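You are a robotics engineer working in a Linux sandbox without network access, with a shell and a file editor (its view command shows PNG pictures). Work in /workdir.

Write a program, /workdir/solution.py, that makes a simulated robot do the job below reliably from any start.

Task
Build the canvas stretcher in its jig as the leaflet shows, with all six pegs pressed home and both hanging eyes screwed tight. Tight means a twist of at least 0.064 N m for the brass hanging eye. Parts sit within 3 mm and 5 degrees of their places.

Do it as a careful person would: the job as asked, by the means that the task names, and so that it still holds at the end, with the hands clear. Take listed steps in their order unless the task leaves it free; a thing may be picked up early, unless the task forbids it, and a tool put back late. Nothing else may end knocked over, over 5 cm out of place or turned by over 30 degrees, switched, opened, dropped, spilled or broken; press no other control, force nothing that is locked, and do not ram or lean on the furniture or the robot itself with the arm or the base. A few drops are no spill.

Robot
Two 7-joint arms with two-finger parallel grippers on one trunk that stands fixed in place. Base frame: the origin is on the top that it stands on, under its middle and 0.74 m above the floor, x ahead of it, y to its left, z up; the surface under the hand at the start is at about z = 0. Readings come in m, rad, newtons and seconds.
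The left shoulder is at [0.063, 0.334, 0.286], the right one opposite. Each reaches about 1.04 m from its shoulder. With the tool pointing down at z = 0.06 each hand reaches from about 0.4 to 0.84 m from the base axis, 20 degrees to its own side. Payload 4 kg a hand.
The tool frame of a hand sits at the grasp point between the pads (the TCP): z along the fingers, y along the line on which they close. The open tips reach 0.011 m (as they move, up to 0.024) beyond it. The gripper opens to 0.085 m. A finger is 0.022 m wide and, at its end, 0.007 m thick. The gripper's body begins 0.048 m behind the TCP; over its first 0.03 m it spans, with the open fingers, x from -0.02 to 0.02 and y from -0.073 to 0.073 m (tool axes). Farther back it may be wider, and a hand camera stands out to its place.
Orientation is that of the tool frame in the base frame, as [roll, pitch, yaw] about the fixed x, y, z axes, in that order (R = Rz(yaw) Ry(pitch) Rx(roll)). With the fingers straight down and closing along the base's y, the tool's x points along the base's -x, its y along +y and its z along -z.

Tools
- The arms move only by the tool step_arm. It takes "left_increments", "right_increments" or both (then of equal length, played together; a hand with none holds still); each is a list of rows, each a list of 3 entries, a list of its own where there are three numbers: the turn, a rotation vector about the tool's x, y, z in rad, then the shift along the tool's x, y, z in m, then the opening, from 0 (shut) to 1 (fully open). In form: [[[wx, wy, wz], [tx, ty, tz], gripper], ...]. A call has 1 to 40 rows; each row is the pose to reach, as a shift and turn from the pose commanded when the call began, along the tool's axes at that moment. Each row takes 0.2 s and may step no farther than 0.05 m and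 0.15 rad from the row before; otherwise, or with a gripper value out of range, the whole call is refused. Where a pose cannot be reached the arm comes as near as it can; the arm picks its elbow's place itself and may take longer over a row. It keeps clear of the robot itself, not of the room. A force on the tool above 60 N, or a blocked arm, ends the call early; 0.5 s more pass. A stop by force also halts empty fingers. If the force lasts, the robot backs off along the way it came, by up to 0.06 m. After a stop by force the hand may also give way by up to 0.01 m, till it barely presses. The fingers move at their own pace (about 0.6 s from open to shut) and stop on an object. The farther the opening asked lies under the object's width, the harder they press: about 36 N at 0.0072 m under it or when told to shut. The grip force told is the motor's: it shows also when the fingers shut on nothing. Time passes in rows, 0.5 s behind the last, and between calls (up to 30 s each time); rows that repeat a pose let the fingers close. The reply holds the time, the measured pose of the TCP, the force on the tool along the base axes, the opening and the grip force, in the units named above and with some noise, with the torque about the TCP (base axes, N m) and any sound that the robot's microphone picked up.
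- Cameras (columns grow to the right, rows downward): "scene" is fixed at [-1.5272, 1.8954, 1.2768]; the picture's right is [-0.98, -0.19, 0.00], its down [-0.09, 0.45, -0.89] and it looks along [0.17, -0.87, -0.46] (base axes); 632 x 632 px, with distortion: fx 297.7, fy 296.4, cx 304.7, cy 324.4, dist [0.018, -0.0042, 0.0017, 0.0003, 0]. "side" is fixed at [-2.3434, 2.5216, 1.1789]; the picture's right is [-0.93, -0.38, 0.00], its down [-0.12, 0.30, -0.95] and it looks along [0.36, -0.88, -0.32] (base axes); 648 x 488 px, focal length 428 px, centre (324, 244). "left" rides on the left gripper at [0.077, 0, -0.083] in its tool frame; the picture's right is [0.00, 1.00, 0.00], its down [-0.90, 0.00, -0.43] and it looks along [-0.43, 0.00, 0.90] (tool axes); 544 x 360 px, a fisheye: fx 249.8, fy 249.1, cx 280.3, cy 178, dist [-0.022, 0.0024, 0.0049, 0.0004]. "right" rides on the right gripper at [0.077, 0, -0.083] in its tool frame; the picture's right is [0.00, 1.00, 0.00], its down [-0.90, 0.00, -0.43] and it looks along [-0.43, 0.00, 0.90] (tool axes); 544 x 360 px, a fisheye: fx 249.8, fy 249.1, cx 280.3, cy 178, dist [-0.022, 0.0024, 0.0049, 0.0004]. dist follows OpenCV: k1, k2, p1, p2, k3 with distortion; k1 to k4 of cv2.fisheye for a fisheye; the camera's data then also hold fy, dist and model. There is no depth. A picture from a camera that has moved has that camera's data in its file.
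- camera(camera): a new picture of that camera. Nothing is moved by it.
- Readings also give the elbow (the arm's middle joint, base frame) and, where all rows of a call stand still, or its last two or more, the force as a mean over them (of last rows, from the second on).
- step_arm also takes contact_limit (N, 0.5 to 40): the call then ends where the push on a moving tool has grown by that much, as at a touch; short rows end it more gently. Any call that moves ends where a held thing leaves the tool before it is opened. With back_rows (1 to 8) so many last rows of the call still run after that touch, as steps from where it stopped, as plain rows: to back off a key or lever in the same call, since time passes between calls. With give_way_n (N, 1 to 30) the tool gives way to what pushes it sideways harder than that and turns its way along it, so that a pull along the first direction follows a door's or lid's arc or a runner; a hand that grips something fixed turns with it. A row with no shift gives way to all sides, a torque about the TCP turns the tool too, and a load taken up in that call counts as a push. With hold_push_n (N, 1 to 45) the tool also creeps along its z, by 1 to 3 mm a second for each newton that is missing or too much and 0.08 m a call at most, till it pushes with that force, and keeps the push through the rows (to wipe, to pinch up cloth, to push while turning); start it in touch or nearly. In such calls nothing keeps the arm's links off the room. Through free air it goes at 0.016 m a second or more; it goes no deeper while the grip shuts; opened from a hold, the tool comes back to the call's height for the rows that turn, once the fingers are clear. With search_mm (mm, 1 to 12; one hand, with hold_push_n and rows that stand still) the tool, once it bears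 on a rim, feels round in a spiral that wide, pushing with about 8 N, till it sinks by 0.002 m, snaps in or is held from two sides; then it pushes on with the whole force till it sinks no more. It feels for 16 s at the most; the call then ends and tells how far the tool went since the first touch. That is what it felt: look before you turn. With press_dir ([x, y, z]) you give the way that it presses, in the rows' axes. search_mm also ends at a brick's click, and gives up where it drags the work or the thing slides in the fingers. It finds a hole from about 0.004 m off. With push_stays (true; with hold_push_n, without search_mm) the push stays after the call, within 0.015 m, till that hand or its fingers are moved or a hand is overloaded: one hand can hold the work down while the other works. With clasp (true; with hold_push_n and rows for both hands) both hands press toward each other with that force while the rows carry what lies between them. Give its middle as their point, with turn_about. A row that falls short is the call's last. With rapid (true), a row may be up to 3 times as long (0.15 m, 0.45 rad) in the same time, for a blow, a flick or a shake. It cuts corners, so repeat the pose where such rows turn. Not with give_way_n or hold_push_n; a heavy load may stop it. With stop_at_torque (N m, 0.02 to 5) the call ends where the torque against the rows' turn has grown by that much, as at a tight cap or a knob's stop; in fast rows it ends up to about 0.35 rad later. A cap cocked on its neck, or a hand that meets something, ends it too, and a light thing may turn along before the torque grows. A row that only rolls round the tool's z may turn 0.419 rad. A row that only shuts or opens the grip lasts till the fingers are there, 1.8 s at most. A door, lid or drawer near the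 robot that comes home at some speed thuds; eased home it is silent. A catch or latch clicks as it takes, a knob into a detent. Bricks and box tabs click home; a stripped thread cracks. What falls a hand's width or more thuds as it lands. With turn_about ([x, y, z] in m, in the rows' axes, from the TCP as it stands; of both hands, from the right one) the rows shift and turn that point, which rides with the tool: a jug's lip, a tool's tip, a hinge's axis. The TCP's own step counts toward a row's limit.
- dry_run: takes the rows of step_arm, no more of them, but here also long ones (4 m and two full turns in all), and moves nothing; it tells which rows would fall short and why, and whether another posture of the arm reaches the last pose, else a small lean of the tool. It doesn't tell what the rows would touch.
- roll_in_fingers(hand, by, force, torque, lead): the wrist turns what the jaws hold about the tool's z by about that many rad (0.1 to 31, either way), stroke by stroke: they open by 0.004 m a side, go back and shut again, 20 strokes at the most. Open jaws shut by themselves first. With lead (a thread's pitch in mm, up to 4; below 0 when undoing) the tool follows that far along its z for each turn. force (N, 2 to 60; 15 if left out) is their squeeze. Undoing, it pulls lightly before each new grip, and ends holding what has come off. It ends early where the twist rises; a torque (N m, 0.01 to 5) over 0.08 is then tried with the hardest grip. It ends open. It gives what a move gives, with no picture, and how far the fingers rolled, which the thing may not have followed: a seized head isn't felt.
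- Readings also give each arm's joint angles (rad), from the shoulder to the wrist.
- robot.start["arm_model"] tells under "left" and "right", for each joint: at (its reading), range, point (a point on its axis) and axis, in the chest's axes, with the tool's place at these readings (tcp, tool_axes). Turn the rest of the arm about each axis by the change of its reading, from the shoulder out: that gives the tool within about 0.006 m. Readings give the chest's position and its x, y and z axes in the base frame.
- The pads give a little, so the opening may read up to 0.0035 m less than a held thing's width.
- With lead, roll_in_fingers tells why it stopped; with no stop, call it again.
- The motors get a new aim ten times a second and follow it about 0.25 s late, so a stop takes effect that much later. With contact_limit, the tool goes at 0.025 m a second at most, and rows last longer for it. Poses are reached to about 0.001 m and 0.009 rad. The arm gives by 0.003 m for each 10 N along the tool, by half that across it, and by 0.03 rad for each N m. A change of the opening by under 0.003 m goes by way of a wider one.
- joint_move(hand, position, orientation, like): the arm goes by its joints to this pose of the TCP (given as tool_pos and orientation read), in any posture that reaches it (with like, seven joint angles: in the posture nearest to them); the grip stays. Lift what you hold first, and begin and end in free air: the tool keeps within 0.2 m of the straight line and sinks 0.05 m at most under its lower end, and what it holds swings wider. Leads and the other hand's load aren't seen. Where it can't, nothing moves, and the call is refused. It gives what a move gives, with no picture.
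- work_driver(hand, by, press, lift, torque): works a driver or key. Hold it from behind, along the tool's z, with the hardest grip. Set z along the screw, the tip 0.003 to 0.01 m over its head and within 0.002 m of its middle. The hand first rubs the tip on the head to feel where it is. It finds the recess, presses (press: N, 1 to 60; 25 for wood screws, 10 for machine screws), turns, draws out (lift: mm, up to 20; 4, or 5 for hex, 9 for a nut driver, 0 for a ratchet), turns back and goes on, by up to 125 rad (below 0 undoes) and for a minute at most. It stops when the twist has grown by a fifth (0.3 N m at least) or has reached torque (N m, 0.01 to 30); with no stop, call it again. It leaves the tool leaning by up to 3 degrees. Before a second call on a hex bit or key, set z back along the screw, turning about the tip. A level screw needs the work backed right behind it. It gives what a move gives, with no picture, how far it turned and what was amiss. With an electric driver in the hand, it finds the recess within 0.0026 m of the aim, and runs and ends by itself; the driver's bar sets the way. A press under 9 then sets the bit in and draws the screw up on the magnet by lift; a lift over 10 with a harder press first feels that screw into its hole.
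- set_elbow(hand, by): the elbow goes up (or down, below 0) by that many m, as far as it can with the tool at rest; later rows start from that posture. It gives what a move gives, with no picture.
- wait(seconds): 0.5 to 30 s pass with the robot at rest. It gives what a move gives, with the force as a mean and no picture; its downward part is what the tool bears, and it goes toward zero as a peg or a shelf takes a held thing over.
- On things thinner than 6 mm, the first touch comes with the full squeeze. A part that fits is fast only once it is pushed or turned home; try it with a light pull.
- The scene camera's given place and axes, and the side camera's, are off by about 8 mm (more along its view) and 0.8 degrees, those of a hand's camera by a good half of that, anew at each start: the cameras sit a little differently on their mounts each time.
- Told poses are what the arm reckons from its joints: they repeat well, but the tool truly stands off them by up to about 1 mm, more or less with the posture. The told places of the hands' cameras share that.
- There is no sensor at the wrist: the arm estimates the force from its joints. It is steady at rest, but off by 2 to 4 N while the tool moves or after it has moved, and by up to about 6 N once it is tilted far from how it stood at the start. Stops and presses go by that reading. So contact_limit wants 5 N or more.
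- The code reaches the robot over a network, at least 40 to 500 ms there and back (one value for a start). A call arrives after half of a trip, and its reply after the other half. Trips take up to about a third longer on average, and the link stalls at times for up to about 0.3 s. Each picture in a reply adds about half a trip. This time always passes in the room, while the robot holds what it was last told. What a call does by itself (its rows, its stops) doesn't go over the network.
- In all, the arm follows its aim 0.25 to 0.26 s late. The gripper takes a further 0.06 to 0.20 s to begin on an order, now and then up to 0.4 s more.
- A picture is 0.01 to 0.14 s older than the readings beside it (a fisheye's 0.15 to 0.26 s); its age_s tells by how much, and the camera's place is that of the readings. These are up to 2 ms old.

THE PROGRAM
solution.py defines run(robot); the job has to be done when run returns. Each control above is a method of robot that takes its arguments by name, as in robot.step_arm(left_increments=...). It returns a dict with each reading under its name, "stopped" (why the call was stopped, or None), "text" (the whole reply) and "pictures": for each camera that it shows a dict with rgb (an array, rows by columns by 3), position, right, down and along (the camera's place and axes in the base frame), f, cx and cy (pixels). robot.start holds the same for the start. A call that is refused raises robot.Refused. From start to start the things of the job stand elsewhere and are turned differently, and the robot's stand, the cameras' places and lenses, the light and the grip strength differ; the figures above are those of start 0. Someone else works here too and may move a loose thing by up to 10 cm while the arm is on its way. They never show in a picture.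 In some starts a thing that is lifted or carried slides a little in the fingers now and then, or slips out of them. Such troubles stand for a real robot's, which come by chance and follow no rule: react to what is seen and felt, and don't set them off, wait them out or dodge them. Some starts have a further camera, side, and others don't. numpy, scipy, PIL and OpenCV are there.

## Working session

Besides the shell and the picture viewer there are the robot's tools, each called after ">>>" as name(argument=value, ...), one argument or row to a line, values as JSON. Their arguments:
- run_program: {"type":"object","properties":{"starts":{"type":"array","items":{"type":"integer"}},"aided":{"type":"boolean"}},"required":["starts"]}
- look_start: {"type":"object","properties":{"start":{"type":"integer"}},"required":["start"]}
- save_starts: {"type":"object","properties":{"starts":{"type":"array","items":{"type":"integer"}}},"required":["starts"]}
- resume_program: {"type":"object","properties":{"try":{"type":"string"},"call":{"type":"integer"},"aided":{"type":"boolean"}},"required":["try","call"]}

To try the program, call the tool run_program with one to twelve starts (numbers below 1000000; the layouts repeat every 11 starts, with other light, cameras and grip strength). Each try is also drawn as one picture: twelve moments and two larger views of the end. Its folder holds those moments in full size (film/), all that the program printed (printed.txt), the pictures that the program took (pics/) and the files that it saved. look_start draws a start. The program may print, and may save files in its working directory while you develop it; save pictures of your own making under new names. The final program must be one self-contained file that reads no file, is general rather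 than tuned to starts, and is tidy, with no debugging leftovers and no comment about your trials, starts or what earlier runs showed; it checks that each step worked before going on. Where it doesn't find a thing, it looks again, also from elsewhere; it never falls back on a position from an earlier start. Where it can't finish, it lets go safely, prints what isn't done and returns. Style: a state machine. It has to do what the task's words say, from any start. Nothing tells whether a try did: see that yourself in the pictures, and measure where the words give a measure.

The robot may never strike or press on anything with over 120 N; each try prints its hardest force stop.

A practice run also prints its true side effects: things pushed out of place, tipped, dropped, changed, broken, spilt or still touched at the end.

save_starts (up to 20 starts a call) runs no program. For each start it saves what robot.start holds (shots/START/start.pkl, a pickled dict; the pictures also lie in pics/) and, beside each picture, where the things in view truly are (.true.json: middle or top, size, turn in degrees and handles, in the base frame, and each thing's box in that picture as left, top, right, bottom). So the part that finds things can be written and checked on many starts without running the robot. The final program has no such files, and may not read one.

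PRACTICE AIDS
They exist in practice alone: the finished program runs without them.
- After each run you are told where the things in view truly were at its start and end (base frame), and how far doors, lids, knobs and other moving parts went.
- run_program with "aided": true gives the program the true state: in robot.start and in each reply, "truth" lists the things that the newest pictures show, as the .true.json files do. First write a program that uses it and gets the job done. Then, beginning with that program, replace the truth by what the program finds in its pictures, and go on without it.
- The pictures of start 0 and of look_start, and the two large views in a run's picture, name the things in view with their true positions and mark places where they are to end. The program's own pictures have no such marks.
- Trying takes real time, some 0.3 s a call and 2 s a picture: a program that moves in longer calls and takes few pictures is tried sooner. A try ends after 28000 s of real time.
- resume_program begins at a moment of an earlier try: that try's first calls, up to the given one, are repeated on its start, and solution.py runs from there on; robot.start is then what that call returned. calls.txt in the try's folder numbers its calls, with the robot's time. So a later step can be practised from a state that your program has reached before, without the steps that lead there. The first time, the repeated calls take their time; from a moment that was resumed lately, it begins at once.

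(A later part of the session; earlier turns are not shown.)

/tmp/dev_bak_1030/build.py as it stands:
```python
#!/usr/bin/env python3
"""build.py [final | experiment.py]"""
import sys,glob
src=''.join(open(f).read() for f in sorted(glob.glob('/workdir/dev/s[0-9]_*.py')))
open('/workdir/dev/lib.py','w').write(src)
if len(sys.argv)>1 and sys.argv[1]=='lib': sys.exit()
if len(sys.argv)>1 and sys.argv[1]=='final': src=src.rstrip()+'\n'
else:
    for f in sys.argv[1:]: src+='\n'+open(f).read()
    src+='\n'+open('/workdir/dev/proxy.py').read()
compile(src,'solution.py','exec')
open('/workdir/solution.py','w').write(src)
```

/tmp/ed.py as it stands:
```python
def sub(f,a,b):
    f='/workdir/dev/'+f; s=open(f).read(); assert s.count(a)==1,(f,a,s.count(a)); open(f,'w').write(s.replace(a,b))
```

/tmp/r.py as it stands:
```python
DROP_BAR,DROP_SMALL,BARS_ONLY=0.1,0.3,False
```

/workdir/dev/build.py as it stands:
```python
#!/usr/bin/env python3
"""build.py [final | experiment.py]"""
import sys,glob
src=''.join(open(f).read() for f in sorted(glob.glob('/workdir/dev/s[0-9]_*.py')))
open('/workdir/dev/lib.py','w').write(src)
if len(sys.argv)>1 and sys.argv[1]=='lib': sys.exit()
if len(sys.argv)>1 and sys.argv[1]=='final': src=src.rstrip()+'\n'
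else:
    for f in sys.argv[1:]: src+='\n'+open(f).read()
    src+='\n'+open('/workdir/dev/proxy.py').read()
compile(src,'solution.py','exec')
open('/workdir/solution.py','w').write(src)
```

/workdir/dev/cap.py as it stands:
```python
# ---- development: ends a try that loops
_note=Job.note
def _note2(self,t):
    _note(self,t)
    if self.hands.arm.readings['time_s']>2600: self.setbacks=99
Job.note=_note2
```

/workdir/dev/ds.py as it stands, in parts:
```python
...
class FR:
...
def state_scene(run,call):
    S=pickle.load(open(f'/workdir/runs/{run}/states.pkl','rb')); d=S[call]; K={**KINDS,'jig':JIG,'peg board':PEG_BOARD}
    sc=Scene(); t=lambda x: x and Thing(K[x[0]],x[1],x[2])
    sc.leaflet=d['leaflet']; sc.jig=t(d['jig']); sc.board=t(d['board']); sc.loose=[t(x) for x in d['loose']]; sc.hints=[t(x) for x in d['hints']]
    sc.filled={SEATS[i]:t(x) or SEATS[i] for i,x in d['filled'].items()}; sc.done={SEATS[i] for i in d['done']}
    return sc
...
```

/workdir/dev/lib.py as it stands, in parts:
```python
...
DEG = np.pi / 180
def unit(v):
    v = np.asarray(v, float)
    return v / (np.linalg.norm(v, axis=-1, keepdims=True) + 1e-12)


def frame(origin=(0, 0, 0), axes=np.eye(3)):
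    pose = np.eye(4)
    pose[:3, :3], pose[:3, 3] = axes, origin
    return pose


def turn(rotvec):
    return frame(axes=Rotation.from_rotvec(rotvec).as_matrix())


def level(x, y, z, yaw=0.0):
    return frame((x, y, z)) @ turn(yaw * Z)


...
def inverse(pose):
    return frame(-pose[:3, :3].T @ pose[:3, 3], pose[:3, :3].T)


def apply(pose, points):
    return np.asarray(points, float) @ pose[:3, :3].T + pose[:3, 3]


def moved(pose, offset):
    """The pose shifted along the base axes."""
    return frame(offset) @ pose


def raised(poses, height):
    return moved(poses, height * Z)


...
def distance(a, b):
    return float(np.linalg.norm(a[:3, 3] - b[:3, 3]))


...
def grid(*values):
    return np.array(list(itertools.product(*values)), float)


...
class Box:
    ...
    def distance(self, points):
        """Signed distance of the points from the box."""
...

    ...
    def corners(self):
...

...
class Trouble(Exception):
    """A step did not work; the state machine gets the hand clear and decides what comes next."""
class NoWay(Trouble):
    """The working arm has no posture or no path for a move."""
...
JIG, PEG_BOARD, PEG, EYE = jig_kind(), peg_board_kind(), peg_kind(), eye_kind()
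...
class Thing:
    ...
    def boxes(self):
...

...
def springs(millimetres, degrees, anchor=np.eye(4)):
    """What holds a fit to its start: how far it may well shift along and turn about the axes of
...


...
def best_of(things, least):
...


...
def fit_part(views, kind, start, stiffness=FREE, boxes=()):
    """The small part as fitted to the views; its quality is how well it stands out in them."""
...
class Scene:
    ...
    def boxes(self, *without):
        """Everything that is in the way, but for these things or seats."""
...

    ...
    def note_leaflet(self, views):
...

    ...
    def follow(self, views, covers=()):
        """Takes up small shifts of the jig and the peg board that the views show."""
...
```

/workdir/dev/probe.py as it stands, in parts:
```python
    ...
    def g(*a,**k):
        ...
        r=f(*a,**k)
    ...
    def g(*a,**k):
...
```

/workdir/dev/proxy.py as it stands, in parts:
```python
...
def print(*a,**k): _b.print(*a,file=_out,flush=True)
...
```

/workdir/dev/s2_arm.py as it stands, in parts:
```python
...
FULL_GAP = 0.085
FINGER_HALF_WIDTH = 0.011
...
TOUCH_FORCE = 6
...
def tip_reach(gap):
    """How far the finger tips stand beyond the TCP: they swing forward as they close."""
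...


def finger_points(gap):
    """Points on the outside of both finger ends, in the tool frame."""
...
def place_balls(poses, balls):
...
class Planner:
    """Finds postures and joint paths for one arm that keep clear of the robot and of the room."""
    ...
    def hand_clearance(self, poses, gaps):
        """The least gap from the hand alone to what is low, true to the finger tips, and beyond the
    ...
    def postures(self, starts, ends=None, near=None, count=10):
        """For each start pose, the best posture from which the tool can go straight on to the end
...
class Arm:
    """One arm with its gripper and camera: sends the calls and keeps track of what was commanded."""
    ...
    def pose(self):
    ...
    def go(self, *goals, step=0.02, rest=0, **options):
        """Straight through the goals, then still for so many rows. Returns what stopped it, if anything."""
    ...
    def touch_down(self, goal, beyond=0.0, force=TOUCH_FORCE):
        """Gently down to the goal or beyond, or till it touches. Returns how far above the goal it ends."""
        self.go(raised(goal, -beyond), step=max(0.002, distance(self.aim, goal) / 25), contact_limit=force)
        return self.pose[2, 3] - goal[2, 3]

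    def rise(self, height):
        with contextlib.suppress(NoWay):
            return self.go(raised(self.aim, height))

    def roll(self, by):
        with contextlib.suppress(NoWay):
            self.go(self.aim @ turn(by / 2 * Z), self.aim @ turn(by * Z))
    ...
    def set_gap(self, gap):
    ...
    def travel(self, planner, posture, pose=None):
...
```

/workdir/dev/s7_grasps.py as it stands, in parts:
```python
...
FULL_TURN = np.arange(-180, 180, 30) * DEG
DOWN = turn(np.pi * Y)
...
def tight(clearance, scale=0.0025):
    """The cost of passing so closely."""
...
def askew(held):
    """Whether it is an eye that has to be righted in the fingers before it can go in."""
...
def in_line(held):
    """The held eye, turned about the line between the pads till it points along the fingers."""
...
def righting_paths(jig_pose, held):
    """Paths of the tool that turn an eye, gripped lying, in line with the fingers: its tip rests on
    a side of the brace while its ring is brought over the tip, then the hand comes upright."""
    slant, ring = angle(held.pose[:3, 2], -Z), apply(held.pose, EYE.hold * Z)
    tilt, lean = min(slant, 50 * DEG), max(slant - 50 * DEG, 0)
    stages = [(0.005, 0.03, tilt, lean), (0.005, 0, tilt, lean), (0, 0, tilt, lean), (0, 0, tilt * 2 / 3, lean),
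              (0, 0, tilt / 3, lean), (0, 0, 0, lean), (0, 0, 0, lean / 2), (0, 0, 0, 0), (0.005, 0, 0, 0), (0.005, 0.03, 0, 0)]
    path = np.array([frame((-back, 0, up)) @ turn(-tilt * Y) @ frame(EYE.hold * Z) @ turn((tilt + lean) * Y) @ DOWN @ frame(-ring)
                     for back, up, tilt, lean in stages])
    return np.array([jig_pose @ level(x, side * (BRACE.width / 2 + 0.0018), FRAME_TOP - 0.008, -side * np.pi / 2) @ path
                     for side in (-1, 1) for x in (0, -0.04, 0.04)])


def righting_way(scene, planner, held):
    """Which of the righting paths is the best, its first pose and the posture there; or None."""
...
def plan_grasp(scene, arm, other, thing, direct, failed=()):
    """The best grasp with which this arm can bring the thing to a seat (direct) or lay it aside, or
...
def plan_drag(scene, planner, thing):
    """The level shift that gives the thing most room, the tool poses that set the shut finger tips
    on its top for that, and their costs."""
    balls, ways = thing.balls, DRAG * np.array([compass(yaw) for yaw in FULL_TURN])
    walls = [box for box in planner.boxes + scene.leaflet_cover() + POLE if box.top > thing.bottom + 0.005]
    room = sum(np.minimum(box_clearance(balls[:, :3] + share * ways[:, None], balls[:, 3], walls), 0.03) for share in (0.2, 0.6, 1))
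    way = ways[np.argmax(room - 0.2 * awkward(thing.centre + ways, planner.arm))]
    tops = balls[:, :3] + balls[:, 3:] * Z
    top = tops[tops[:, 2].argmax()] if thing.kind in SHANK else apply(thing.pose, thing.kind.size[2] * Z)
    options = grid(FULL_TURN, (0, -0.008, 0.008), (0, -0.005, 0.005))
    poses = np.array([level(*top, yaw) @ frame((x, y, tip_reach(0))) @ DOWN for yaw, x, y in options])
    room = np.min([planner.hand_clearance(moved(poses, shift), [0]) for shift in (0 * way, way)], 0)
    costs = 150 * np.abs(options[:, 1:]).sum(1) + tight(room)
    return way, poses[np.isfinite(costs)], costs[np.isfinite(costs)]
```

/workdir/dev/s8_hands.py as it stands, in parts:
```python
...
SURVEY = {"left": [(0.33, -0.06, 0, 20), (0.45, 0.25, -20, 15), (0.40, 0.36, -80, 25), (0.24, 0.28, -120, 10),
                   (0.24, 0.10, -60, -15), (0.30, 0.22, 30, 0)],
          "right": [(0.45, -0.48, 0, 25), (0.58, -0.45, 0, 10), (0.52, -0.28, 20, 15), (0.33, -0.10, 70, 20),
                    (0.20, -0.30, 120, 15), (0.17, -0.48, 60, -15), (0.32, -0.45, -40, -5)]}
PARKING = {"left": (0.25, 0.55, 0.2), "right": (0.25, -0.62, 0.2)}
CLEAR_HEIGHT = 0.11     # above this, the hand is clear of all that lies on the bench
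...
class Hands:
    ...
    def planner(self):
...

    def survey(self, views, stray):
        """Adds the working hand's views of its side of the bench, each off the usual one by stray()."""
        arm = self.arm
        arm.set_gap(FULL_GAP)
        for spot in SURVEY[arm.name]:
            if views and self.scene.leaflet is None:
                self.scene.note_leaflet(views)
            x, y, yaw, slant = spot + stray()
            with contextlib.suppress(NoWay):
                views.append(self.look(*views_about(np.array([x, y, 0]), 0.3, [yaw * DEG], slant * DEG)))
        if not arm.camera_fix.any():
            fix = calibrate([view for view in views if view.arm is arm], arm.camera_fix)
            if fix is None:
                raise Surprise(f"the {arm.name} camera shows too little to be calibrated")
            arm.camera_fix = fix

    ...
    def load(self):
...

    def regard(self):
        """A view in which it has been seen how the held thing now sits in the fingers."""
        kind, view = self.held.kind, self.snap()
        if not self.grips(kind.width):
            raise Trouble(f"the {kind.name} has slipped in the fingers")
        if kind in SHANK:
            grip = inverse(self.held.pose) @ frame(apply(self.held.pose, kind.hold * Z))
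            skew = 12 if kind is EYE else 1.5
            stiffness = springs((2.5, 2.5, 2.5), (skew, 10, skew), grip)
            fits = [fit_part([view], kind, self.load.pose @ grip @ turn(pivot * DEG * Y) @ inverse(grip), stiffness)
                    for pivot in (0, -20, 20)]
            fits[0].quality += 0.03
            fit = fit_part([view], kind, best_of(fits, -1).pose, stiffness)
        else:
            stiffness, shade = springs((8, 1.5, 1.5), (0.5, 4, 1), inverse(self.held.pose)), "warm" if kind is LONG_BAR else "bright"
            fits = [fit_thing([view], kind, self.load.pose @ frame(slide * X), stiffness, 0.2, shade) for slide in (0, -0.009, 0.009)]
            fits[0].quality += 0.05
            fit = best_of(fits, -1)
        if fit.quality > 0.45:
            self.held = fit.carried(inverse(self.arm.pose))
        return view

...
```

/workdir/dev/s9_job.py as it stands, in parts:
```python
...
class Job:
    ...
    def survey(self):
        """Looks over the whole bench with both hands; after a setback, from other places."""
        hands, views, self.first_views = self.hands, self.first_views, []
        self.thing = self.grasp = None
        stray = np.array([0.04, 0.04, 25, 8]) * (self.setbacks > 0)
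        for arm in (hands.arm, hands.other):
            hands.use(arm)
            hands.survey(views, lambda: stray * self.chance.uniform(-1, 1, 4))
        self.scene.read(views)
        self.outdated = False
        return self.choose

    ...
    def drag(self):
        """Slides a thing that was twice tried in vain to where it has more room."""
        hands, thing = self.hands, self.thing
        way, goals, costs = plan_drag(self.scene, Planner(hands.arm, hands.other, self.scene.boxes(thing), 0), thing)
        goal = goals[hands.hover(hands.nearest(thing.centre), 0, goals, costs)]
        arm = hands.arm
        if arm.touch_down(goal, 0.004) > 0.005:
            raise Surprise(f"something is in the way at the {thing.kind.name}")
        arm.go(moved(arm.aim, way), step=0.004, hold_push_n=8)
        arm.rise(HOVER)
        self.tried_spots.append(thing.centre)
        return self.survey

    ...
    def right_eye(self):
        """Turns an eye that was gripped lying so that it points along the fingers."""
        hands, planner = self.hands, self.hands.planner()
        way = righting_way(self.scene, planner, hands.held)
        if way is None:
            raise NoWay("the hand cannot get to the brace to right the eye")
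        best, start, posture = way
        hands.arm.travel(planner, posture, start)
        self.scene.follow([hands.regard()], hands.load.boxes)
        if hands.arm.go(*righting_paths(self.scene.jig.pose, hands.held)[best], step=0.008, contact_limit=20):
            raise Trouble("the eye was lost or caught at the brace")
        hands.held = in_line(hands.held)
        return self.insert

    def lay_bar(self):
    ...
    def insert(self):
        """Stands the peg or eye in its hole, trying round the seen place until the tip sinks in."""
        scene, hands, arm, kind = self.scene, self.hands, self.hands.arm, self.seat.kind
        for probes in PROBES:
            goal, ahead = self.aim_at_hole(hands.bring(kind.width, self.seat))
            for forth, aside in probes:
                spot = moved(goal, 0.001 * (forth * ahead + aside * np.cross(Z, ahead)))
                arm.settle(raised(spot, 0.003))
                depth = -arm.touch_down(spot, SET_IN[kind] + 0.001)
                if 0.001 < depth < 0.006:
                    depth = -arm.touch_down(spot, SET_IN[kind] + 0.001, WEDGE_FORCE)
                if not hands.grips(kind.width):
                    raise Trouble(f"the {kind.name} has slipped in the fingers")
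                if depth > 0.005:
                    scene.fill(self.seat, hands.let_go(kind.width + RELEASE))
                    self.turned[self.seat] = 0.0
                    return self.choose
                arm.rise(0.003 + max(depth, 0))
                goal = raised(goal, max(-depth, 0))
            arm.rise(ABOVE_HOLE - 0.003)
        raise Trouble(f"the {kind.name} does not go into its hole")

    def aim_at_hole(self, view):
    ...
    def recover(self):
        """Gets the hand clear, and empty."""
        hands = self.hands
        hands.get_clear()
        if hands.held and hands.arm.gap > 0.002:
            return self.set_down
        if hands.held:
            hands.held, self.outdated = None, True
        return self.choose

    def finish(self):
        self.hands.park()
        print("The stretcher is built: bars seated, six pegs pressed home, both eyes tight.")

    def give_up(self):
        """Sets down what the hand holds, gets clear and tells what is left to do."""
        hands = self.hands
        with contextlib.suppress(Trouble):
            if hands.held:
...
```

View /tmp/m.png

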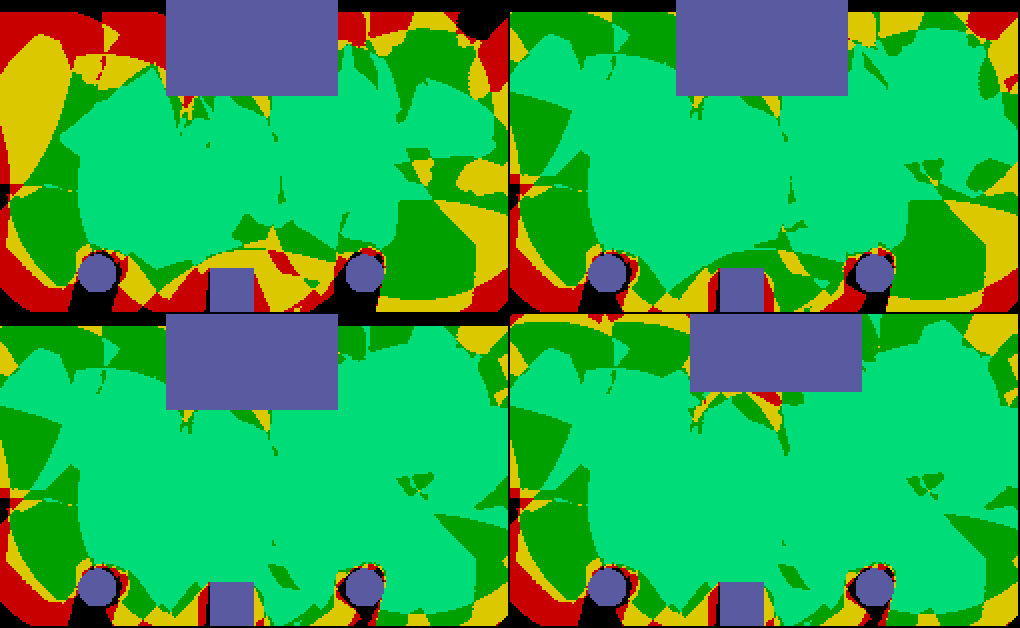

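```bash
cd /workdir && dev/py - <<'E'
from ed import sub
# survey
sub('s8_hands.py','''PARKING =''','''# Further views, into the corners where a dropped part may end up.
CORNERS = {"left": [(0.62, 0.40, 30, 30), (0.62, 0.28, -30, 30), (0.50, 0, 0, 25), (0.10, -0.17, -150, 30)],
           "right": [(0.12, -0.55, -150, 30), (0.62, -0.55, -150, 10), (0.62, -0.55, -60, 30), (0.12, 0, 0, 10)]}
PARKING =''')
sub('s8_hands.py','''    def survey(self, views, stray):
        """Adds the working hand's views of its side of the bench, each off the usual one by stray()."""
        arm = self.arm
        arm.set_gap(FULL_GAP)
        for spot in SURVEY[arm.name]:
            if views and self.scene.leaflet is None:
                self.scene.note_leaflet(views)
            x, y, yaw, slant = spot + stray()
''','''    def survey(self, views, spots):
        """Adds the working hand's views of these spots; the first ones also calibrate its camera."""
        arm = self.arm
        arm.set_gap(FULL_GAP)
        for x, y, yaw, slant in spots:
            if views and self.scene.leaflet is None:
                self.scene.note_leaflet(views)
''')
sub('s9_job.py','''        """Looks over the whole bench with both hands; after a setback, from other places."""''',
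'''        """Looks over the bench with both hands; after setbacks from other places, and into the corners."""''')
sub('s9_job.py','''            hands.survey(views, lambda: stray * self.chance.uniform(-1, 1, 4))
''','''            spots = np.array(SURVEY[arm.name] + (CORNERS[arm.name] if self.setbacks >= 2 else []))
            hands.survey(views, spots + stray * self.chance.uniform(-1, 1, spots.shape))
''')
# regard
sub('s8_hands.py','''    def regard(self):
        """A view in which it has been seen how the held thing now sits in the fingers."""''','''    def regard(self, pivots=(0, -20, 20)):
        """A view in which it has been seen how the held thing now sits in the fingers. A small part
        may have turned between the pads by about one of the pivots, in degrees."""''')
sub('s8_hands.py','''            skew = 12 if kind is EYE else 1.5
            stiffness = springs((2.5, 2.5, 2.5), (skew, 10, skew), grip)
            fits = [fit_part([view], kind, self.load.pose @ grip @ turn(pivot * DEG * Y) @ inverse(grip), stiffness)
                    for pivot in (0, -20, 20)]
            fits[0].quality += 0.03
            fit = fit_part([view], kind, best_of(fits, -1).pose, stiffness)
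''','''            stiffness = springs((2.5, 2.5, 2.5), (12, 10, 12) if kind is EYE else (1.5, 2.5, 1.5), grip)
            fits = [fit_part([view], kind, self.load.pose @ grip @ turn(pivot * DEG * Y) @ inverse(grip), stiffness)
                    for pivot in pivots]
            fits[0].quality += 0.03 if kind is EYE else 0.2
            fit = fit_part([view], kind, best_of(fits, -1).pose, stiffness)
''')
# righting
sub('s7_grasps.py','''    stages = [(0.005, 0.03, tilt, lean), (0.005, 0, tilt, lean), (0, 0, tilt, lean), (0, 0, tilt * 2 / 3, lean),
              (0, 0, tilt / 3, lean), (0, 0, 0, lean), (0, 0, 0, lean / 2), (0, 0, 0, 0), (0.005, 0, 0, 0), (0.005, 0.03, 0, 0)]
''','''    stages = [(0.005, 0.03, tilt, lean), (0.005, -0.004, tilt, lean)]
    stages += [(0, -0.004 * share, tilt * share, lean) for share in (1, 2 / 3, 1 / 3, 0)]
    stages += [(0, 0, 0, lean / 2), (0, 0, 0, 0), (0.005, 0, 0, 0), (0.005, 0.03, 0, 0)]
''')
sub('s9_job.py','''        hands, planner = self.hands, self.hands.planner()
        way = righting_way(self.scene, planner, hands.held)
        if way is None:
            raise NoWay("the hand cannot get to the brace to right the eye")
        best, start, posture = way
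        hands.arm.travel(planner, posture, start)
        self.scene.follow([hands.regard()], hands.load.boxes)
        if hands.arm.go(*righting_paths(self.scene.jig.pose, hands.held)[best], step=0.008, contact_limit=20):
            raise Trouble("the eye was lost or caught at the brace")
        hands.held = in_line(hands.held)
        return self.insert
''','''        hands = self.hands
        for _ in range(3):
            way = righting_way(self.scene, hands.planner(), hands.held)
            if way is None:
                raise NoWay("the hand cannot get to the brace to right the eye")
            best, start, posture = way
            hands.arm.travel(hands.planner(), posture, start)
            self.scene.follow([hands.regard()], hands.load.boxes)
            if hands.arm.go(*righting_paths(self.scene.jig.pose, hands.held)[best], step=0.008, contact_limit=20):
                raise Trouble("the eye was lost or caught at the brace")
            hands.held = in_line(hands.held)
            hands.regard((0, 20, -20, -45, -70, -95))
            if not askew(hands.held):
                return self.insert
        raise Trouble("the eye does not turn in the fingers")
''')
# insert
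sub('s9_job.py','''                goal = raised(goal, max(-depth, 0))
''','''                goal = raised(goal, max(-depth, 0))
                if depth > 0.0025:      # the part may have given way in the fingers
                    break
''')
# touch_down
sub('s2_arm.py','''        """Gently down to the goal or beyond, or till it touches. Returns how far above the goal it ends."""
        self.go(raised(goal, -beyond), step=max(0.002, distance(self.aim, goal) / 25), contact_limit=force)
        return self.pose[2, 3] - goal[2, 3]
''','''        """Gently down to the goal or beyond, or till it touches. Returns how far above the goal it ends.
        The joints' friction can pass for a touch, so a very early stop is tried once more."""
        for _ in range(2):
            start = self.pose
            stopped = self.go(raised(goal, -beyond), step=max(0.002, distance(self.aim, goal) / 25), contact_limit=force)
            height = self.pose[2, 3] - goal[2, 3]
            if not stopped or force > TOUCH_FORCE or (distance(start, self.pose) > 0.0012 and height < 0.015):
                break
        return height
''')
# drag
sub('s7_grasps.py','''    options = grid(FULL_TURN, (0, -0.008, 0.008), (0, -0.005, 0.005))
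    poses = np.array([level(*top, yaw) @ frame((x, y, tip_reach(0))) @ DOWN for yaw, x, y in options])
    room = np.min([planner.hand_clearance(moved(poses, shift), [0]) for shift in (0 * way, way)], 0)
    costs = 150 * np.abs(options[:, 1:]).sum(1) + tight(room)
''','''    options = grid(FULL_TURN, (0, -0.5, 0.5, -1, 1), (0, 0.004, 0.008, 0.012))
    poses = np.array([level(*(top - behind * unit(way)), yaw) @ turn(lean * Y)
                      @ frame((-np.sign(lean) * FINGER_HALF_WIDTH, 0, tip_reach(0))) @ DOWN for yaw, lean, behind in options])
    leans, leading = np.abs(options[:, 1]), (place_balls(poses, finger_points(0)[:16]) - top) @ unit(way)
    room = np.min([planner.hand_clearance(moved(poses, shift), [0]) for shift in (0 * way, way)], 0)
    costs = leans + tight(room) + 150 * (np.maximum(leading.max(1) + 0.004, 0) if thing.kind is PEG else options[:, 2])
''')
sub('s7_grasps.py','''    """The level shift that gives the thing most room, the tool poses that set the shut finger tips
    on its top for that, and their costs."""''','''    """The level shift that gives the thing most room, the tool poses that set the shut finger tips
    on its top for that (behind the top of a peg, which may roll), and their costs."""''')
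sub('s9_job.py','''step=0.004, hold_push_n=8)''','''step=0.004, hold_push_n=8, press_dir=(-goal[2, :3]).tolist())''')
E
sed -i 's/_wrap(Arm,.touch_down.,lambda r,self,goal,\*a:/_wrap(Arm,"touch_down",lambda r,self,goal,*a,**k:/' dev/probe.py
cat > /tmp/a60.py <<'E'
from ds import *
for run,(call,st,rd) in pickle.load(open('/tmp/stuck.pkl','rb')).items():
    sc=state_scene(run,call); arms={h:Arm(FR(st),h,rd) for h in('left','right')}
    peg=[t for t in sc.loose if t.kind is PEG][0]; print(run,peg.centre,peg.pose[:3,2])
    for h,o in (('right','left'),('left','right')):
        t=time.time(); g=plan_grasp(sc,arms[h],arms[o],peg,False); print(h,'grasp',g and (g.cost,g.pose[:3,2].round(2)),time.time()-t)
        pl=Planner(arms[h],arms[o],sc.boxes(peg),0); way,poses,costs=plan_drag(sc,pl,peg)
        q,e=Planner(arms[h],arms[o],sc.boxes(),0).postures(raised(poses,0.04),poses,count=6); i=np.argmin(e+costs)
        tips=apply(poses[i],finger_points(0)[:16]); low=tips[tips[:,2]<tips[:,2].min()+0.001]
        print(h,'drag',way.round(3),len(poses),np.isfinite(e).sum(),costs[i].round(2),e[i].round(2),poses[i][:3,2].round(2),((low-peg.centre)*1e3).round()[[0,-1]].tolist(),time.time()-t)
E
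dev/py /tmp/a60.py
```

```text
026_start54 [ 0.04770475 -0.26101746  0.01443792] [-0.01467914  0.02941889 -0.99945938]
right grasp None 0.683661699295044
right drag [0.   0.04 0.  ] 7 5 2.64 1.36 [-0.42 -0.73 -0.54] [[-1.0, 1.0, 14.0], [5.0, -2.0, 14.0]] 0.7429499626159668
left grasp None 0.6812198162078857
left drag [0.   0.04 0.  ] 7 3 2.8 0.74 [-0.73 -0.42 -0.54] [[-1.0, 1.0, 14.0], [-4.0, 7.0, 14.0]] 0.7403573989868164
026_start61 [ 0.68647154 -0.32669877  0.00777537] [ 0.84450178 -0.53507962  0.02250651]
right grasp (np.float64(5.372925565482069), array([ 0.3 ,  0.81, -0.5 ])) 0.811553955078125
right drag [-0.02  -0.035  0.   ] 7 7 1.03 0.71 [ 0.42  0.73 -0.54] [[12.0, -4.0, 8.0], [18.0, -8.0, 8.0]] 0.8710544109344482
left grasp None 0.5024383068084717
left drag [-0.02  -0.035  0.   ] 7 0 3.02 inf [ 0.73  0.42 -0.54] [[10.0, -8.0, 8.0], [13.0, -14.0, 8.0]] 0.5564661026000977
```

```bash
cd /workdir && echo "RESUME=('026_start54',880)" > /tmp/r.py; python3 dev/build.py dev/probe.py /tmp/r.py dev/cap.py
```

```text
(no output)
```

>>> resume_program(
  try="026_start54",
  call=880,
)

```text
start 54: the program ran to its end; ended at 2774 s after 487 calls; force stops 0; side effects: none; picture: runs/027_start54/film.png
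truly, at the start (base frame, m): long stretcher bar middle [0.347, 0.41, 0.014], turned -22.0 degrees; long stretcher bar middle [0.375, 0.289, 0.015], turned 1.0 degrees; narrow cross brace middle [0.471, 0.245, 0.015], turned -2.0 degrees; short stretcher bar middle [0.319, -0.278, 0.015], turned 2.0 degrees; short stretcher bar middle [0.321, -0.34, 0.015], turned 2.0 degrees; wooden peg middle [0.076, -0.24, 0.014], turned 25.0 degrees; wooden peg middle [0.43, -0.391, 0.023], turned -41.0 degrees; wooden peg middle [0.284, -0.519, 0.008], turned 169.0 degrees; wooden peg middle [0.536, -0.406, 0.014], turned 33.0 degrees; wooden peg middle [0.391, -0.557, 0.014], turned 32.0 degrees; wooden peg middle [0.147, -0.288, 0.014], turned 126.0 degrees; brass hanging eye middle [0.176, -0.46, 0.004], turned -95.0 degrees; brass hanging eye middle [0.205, -0.556, 0.004], turned 142.0 degrees; stretcher jig middle [0.303, -0.06, 0.013], turned -90.0 degrees; stretcher leaflet middle [0.602, -0.05, 0.133], turned -90.0 degrees; peg board middle [0.322, -0.375, 0.013], turned -88.0 degrees
truly, at the end (base frame, m): long stretcher bar middle [0.402, -0.06, 0.026], turned -90.0 degrees; long stretcher bar middle [0.204, -0.06, 0.026], turned -90.0 degrees; narrow cross brace middle [0.303, -0.06, 0.026], turned 0.0 degrees; short stretcher bar middle [0.303, 0.076, 0.026], turned 180.0 degrees; short stretcher bar middle [0.304, -0.197, 0.026], turned 0.0 degrees; wooden peg middle [0.048, -0.261, 0.014], turned -134.0 degrees; wooden peg middle [0.402, -0.197, 0.033], turned 55.0 degrees; wooden peg middle [0.204, -0.06, 0.033], turned 156.0 degrees; wooden peg middle [0.204, 0.077, 0.033], turned 52.0 degrees; wooden peg middle [0.402, -0.06, 0.033], turned -85.0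 degrees; wooden peg middle [0.401, 0.076, 0.033], turned -154.0 degrees; brass hanging eye middle [0.304, -0.197, 0.041], turned -18.0 degrees; brass hanging eye middle [0.303, 0.076, 0.041], turned -139.0 degrees; peg board middle [0.322, -0.375, 0.013], turned -88.0 degrees; basket middle [0.233, -0.86, 0.03], turned -90.0 degrees; inkpot middle [0.083, -0.86, 0.028], turned -70.0 degrees
truly, parts that move: white picture box inner wall turns from 90 (shut) to 0 (open) degrees: 0 at the start, 0 to 0 on the way, 0 at the end; white picture box front wall turns from 90 (shut) to 0 (open) degrees: -0 at the start, -0 to -0 on the way, -0 at the end
done 13/13 t=2774 929:no hand gets at the peg; 938:no hand gets at the peg; 1022:no hand gets at the peg
```

```bash
cd /workdir; dev/tds 027_start54; grep -v "^    fit\|follow\|hole_in\|joint_move\|camera\|    seen\b" runs/027_start54/out.txt | cut -c1-170 | head -120
```

```text
027_start54  SV !! !! SV !! SV SV I10:-1,-5,-7, R I11:-2,-8, SD R I12:-2,-8,
== survey t 1638.9 call 880 left seat None
  #881 step_arm l  t 1639.9 [0.3368, -0.066, 0.1946] F [-0.7, 0.3, -1.1] M [-0.02, -0.09, -0.15] gap 0.0853 0.0
  #901 step_arm r  t 1678.6 [0.2502, -0.6197, 0.1997] F [-0.2, 2.1, 0.1] M [-0.37, -0.12, -0.06] gap 0.0853 0.2
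    filled [0, 1, 2, 3, 4, 5, 6, 8, 7, 9] done [2, 9, 8, 6, 4, 5, 1, 0, 7, 3]
== examine t 1706.8 call 922 right seat None
    examined peg q0.85 [ 237.5 -165.1   31.6] yaw2.0 tilt176.9
== plan t 1727.9 call 928 right seat None
plan: no hand gets at the peg
!! TROUBLE no hand gets at the peg
== recover t 1733.1 call 929 left seat None
  #930 step_arm l  t 1735.2 [0.2503, 0.5499, 0.2196] F [-1.8, -0.4, -2.2] M [0.0, -0.15, -0.09] gap 0.0853 0.0
== examine t 1735.2 call 930 left seat None
    examined peg q0.62 [ 236.8 -165.5   31.4] yaw-1.1 tilt178.0
== plan t 1748.4 call 937 right seat None
plan: no hand gets at the peg
!! TROUBLE no hand gets at the peg
== recover t 1754.2 call 938 left seat None
  #939 step_arm l  t 1756.2 [0.2498, 0.55, 0.2205] F [-1.4, 0.7, -1.0] M [-0.11, -0.08, -0.11] gap 0.0853 0.0
== survey t 1756.2 call 939 left seat None
    filled [0, 1, 2, 3, 4, 5, 6, 8, 7, 9] done [2, 9, 8, 6, 4, 5, 1, 0, 7, 3]
== examine t 1881.4 call 1009 right seat None
    examined peg q0.85 [  47.8 -260.8   14.5] yaw2.1 tilt177.4
== plan t 1915.9 call 1018 right seat None
plan: no hand gets at the peg
!! TROUBLE no hand gets at the peg
== recover t 1935.2 call 1022 left seat None
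  #1023 step_arm l  t 1936.9 [0.2495, 0.5502, 0.2197] F [-1.6, -0.2, -1.1] M [0.13, -0.09, -0.08] gap 0.0853 0.0
== survey t 1936.9 call 1023 left seat None
    filled [0, 1, 2, 3, 4, 5, 6, 8, 7, 9] done [2, 9, 8, 6, 4, 5, 1, 0, 7, 3]
== drag t 2079.4 call 1090 right seat None
  #1091 step_arm r  t 2104.0 [0.1365, -0.0068, 0.1942] F [0.3, 0.6, 2.3] M [0.25, -0.06, -0.04] gap 0.0 19.0
  #1093 step_arm r {'contact_limit': 6} t 2112.0 [0.2355, -0.1666, 0.0711] F [0.3, 1.9, 2.1] M [0.23, -0.24, 0.17] gap 0.0 19.9
    touch_down ends -3.6 above, off [-0.3  0.2]
  #1094 step_arm r {'hold_push_n': 8, 'press_dir': [-0.4794255386042029, -0.0, 0.8775825618903728]} t 2114.6 [0.2702, -0.147, 0.0597] F [-1.3, 2.5, 0.5] M [-0.06, -0.2, 0
  #1095 step_arm r  t 2115.9 [0.2704, -0.1464, 0.1099] F [0.8, 1.4, 2.4] M [0.23, -0.09, 0.15] gap 0.0 19.2
== survey t 2115.9 call 1095 right seat None
  #1096 step_arm r  t 2117.3 [0.2704, -0.1463, 0.1099] F [0.5, 1.7, 2.3] M [0.08, -0.11, 0.1] gap 0.0853 0.1
    filled [0, 1, 2, 3, 4, 5, 6, 8, 7, 9] done [2, 9, 8, 6, 4, 5, 1, 0, 7, 3]
== examine t 2239.0 call 1163 left seat None
    examined peg q0.94 [ 261.8 -148.8   23.8] yaw-54.4 tilt76.7
== plan t 2280.2 call 1171 right seat None
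    grasp cost 6.1 lean 14 gap 30 width 16 pad 1.5,4.0 seat 10
== pick t 2280.2 call 1171 right seat 10
  #1172 step_arm r  t 2282.7 [0.2455, -0.1379, 0.111] F [2.2, -0.6, 0.9] M [0.54, 0.28, 0.14] gap 0.0302 0.0
    seen_again
  #1176 step_arm r  t 2288.7 [0.2535, -0.1476, 0.0749] F [-0.8, -0.1, 3.1] M [0.36, -0.22, -0.08] gap 0.0302 0.0
  #1177 step_arm r {'contact_limit': 6} t 2291.9 [0.2539, -0.1469, 0.0502] F [-0.8, 1.1, 3.1] M [0.28, -0.13, 0.08] gap 0.0302 0.1
    touch_down ends 0.2 above, off [0.2 0.3]
  #1178 step_arm r  t 2293.0 [0.2541, -0.1468, 0.0505] F [-0.3, 0.9, 2.9] M [0.28, 0.09, -0.03] gap 0.0302 0.0
  #1179 step_arm r {'contact_limit': 6} t 2294.3 [0.2537, -0.147, 0.0446] F [0.8, 0.4, 3.1] M [0.29, 0.06, 0.05] gap 0.0302 0.0
    touch_down ends -0.4 above, off [-0.   0.2]
  #1180 step_arm r  t 2295.6 [0.2538, -0.1468, 0.0446] F [0.5, 1.0, 2.5] M [0.19, 0.0, 0.01] gap 0.0158 23.9
  #1181 step_arm r  t 2296.9 [0.2532, -0.147, 0.0941] F [1.3, -0.1, -0.6] M [0.28, 0.12, -0.12] gap 0.0158 24.1
== insert t 2296.9 call 1181 right seat 10
    regard
  #1187 step_arm r  t 2308.7 [0.3877, -0.2172, 0.0684] F [1.2, -2.1, 5.1] M [-0.54, -0.13, 0.09] gap 0.0158 24.5
  #1188 step_arm r {'contact_limit': 6} t 2311.0 [0.3881, -0.217, 0.0591] F [1.5, 0.2, 3.6] M [-0.11, -0.07, 0.0] gap 0.0158 23.6
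     >> stopped in row 8 (right hand): the force on the tool changed by as much as was asked; the commanded pose now lies on the row's line, as far along as the tool got
    touch_down ends -1.1 above, off [0.3 0.4]
  #1189 step_arm r  t 2311.9 [0.3875, -0.2171, 0.0628] F [0.8, -0.8, -0.1] M [-0.01, -0.1, 0.16] gap 0.0158 23.7
  #1190 step_arm r  t 2312.9 [0.4001, -0.2167, 0.0619] F [1.2, -0.8, 1.9] M [-0.2, -0.13, -0.1] gap 0.0158 23.8
  #1191 step_arm r {'contact_limit': 6} t 2315.0 [0.3997, -0.2163, 0.0539] F [3.1, 0.2, 3.6] M [-0.54, 0.1, 0.3] gap 0.0158 23.3
     >> stopped in row 7 (right hand): the force on the tool changed by as much as was asked; the commanded pose now lies on the row's line, as far along as the tool got
    touch_down ends -5.2 above, off [-0.2  0.4]
  #1192 step_arm r {'contact_limit': 15} t 2316.2 [0.4001, -0.2166, 0.0519] F [0.3, 1.0, 7.4] M [-0.25, -0.17, 0.12] gap 0.0158 24.2
    touch_down ends -7.2 above, off [0.2 0.1]
  #1193 step_arm r  t 2317.8 [0.4001, -0.2167, 0.0519] F [-0.1, -0.5, 4.3] M [-0.35, -0.17, 0.06] gap 0.0266 0.1
  #1194 step_arm r  t 2319.1 [0.3999, -0.2177, 0.0998] F [1.5, 0.7, 1.9] M [0.07, -0.23, 0.03] gap 0.0266 0.0
== press t 2319.1 call 1194 right seat 10
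  #1195 step_arm r  t 2320.3 [0.3998, -0.2176, 0.1003] F [1.5, 1.1, 2.3] M [0.04, -0.22, 0.01] gap 0.0 19.4
    part_in
  #1200 step_arm r  t 2327.7 [0.4016, -0.1974, 0.0874] F [0.5, 1.8, 1.2] M [-0.02, -0.07, 0.1] gap 0.0 19.4
  #1201 step_arm r {'contact_limit': 6} t 2329.9 [0.4022, -0.1965, 0.0786] F [1.4, 0.4, 2.7] M [0.26, 0.05, 0.13] gap 0.0 19.4
     >> stopped in row 7 (right hand): the force on the tool changed by as much as was asked; the commanded pose now lies on the row's line, as far along as the tool got
    touch_down ends 7.3 above, off [-0.   0.7]
  #1202 step_arm r {'hold_push_n': 25} t 2332.3 [0.4034, -0.1967, 0.07] F [-4.1, -1.6, 26.2] M [0.4, -0.11, 0.1] gap 0.0 15.0
     >> heard: snap
  #1203 step_arm r  t 2333.6 [0.4022, -0.1969, 0.1117] F [0.5, -1.3, 1.0] M [0.33, -0.34, -0.14] gap 0.0 19.2
== examine t 2333.6 call 1203 right seat None
    examined eye q0.92 [ 205.  -555.4    4.7] yaw-39.2 tilt99.5
== plan t 2347.3 call 1209 right seat None
    grasp cost 3.9 lean 0 gap 36 width 22 pad 3.0,3.3 seat 11
== pick t 2347.3 call 1209 right seat 11
  #1210 step_arm r  t 2350.3 [0.2144, -0.5724, 0.0916] F [-2.0, 1.2, 3.4] M [-0.08, -0.48, 0.02] gap 0.036 0.1
    seen_again
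  #1214 step_arm r  t 2355.8 [0.203, -0.5589, 0.0538] F [-1.2, 0.2, 2.3] M [0.1, -0.4, -0.12] gap 0.036 0.0
  #1215 step_arm r {'contact_limit': 6} t 2359.1 [0.2021, -0.5592, 0.0292] F [-1.1, 0.5, 1.9] M [0.27, -0.47, 0.03] gap 0.036 0.1
    touch_down ends 0.1 above, off [-0.4 -0.3]
  #1216 step_arm r  t 2360.1 [0.2024, -0.5593, 0.0295] F [-0.9, 0.5, 2.2] M [0.28, -0.36, 0.04] gap 0.036 0.0
  #1217 step_arm r {'contact_limit': 6} t 2362.0 [0.2031, -0.5588, 0.0226] F [-0.1, 2.6, 2.3] M [-0.06, -0.16, 0.05] gap 0.036 0.0
     >> stopped in row 5 (right hand): the force on the tool changed by as much as was asked; the commanded pose now lies on the row's line, as far along as the tool got
    touch_down ends -1.5 above, off [0.6 0.1]
  #1218 step_arm r  t 2363.2 [0.2022, -0.5581, 0.0238] F [-1.6, 4.6, 5.8] M [-0.43, 0.12, -0.05] gap 0.022 23.5
  #1219 step_arm r  t 2364.5 [0.2018, -0.5586, 0.0726] F [0.7, 0.3, 1.2] M [0.24, -0.02, -0.09] gap 0.022 23.5
== right_eye t 2364.5 call 1219 right seat 11
    regard
  #1224 step_arm r {'contact_limit': 20} t 2381.0 [0.3425, -0.0768, 0.1052] F [1.4, 0.1, 0.6] M [0.36, 0.11, -0.15] gap 0.022 23.6
    regard
== insert t 2382.2 call 1226 right seat 11
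    regard
  #1230 step_arm r  t 2387.5 [0.2872, 0.0804, 0.0914] F [-0.5, -1.0, 1.4] M [0.26, -0.16, -0.01] gap 0.022 24.1
  #1231 step_arm r {'contact_limit': 6} t 2389.8 [0.2872, 0.0813, 0.0818] F [1.2, -0.9, 1.5] M [0.31, 0.14, -0.28] gap 0.022 23.9
     >> stopped in row 8 (right hand): the force on the tool changed by as much as was asked; the commanded pose now lies on the row's line, as far along as the tool got
    touch_down ends -1.8 above, off [0.2 0.6]
  #1232 step_arm r  t 2390.7 [0.2873, 0.0807, 0.0855] F [-0.1, -1.4, -0.9] M [0.46, 0.04, -0.2] gap 0.022 23.5
  #1233 step_arm r  t 2391.8 [0.2979, 0.0805, 0.0843] F [-1.2, 0.1, 0.3] M [0.04, -0.39, 0.08] gap 0.022 23.8
  #1234 step_arm r  t 2392.8 [0.2989, 0.081, 0.0855] F [-0.3, -0.4, 0.4] M [0.22, -0.03, -0.14] gap 0.022 23.8
  #1235 step_arm r  t 2393.8 [0.2989, 0.0811, 0.0842] F [-0.9, 0.8, 1.1] M [0.09, -0.35, -0.03] gap 0.022 23.7
  #1236 step_arm r {'contact_limit': 6} t 2395.7 [0.2985, 0.0812, 0.0737] F [0.8, 1.8, 4.8] M [0.26, -0.1, 0.03] gap 0.022 24.1
    touch_down ends -8.1 above, off [0.  0.1]
  #1237 step_arm r  t 2396.7 [0.2986, 0.0812, 0.0723] F [-0.7, 1.7, 3.1] M [0.05, -0.24, -0.09] gap 0.0328 0.1
  #1238 step_arm r  t 2398.0 [0.2984, 0.0805, 0.1232] F [-0.4, -1.0, 1.8] M [0.4, -0.06, 0.0] gap 0.0328 0.0
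== screw t 2398.0 call 1238 right seat 11
  #1239 step_arm r  t 2399.3 [0.2985, 0.0803, 0.1228] F [0.0, -0.4, 2.0] M [0.27, -0.13, 0.02] gap 0.0335 0.0
  #1243 step_arm r  t 2411.1 [0.3023, 0.0774, 0.1115] F [0.3, 0.5, 2.7] M [0.08, 0.06, -0.16] gap 0.0335 0.2
    part_in
  #1246 step_arm r  t 2413.9 [0.302, 0.0767, 0.1015] F [-0.8, 1.7, 2.7] M [0.14, -0.14, 0.02] gap 0.0335 0.0
  #1247 step_arm r {'contact_limit': 6} t 2417.7 [0.3017, 0.0766, 0.0715] F [-0.8, 2.1, 1.5] M [0.03, -0.12, 0.11] gap 0.0335 0.1
    touch_down ends -0.3 above, off [-0.1  0. ]
  #1248 step_arm r  t 2418.8 [0.3017, 0.0767, 0.0717] F [-0.6, 2.7, 1.3] M [-0.26, -0.18, 0.15] gap 0.0335 0.1
```

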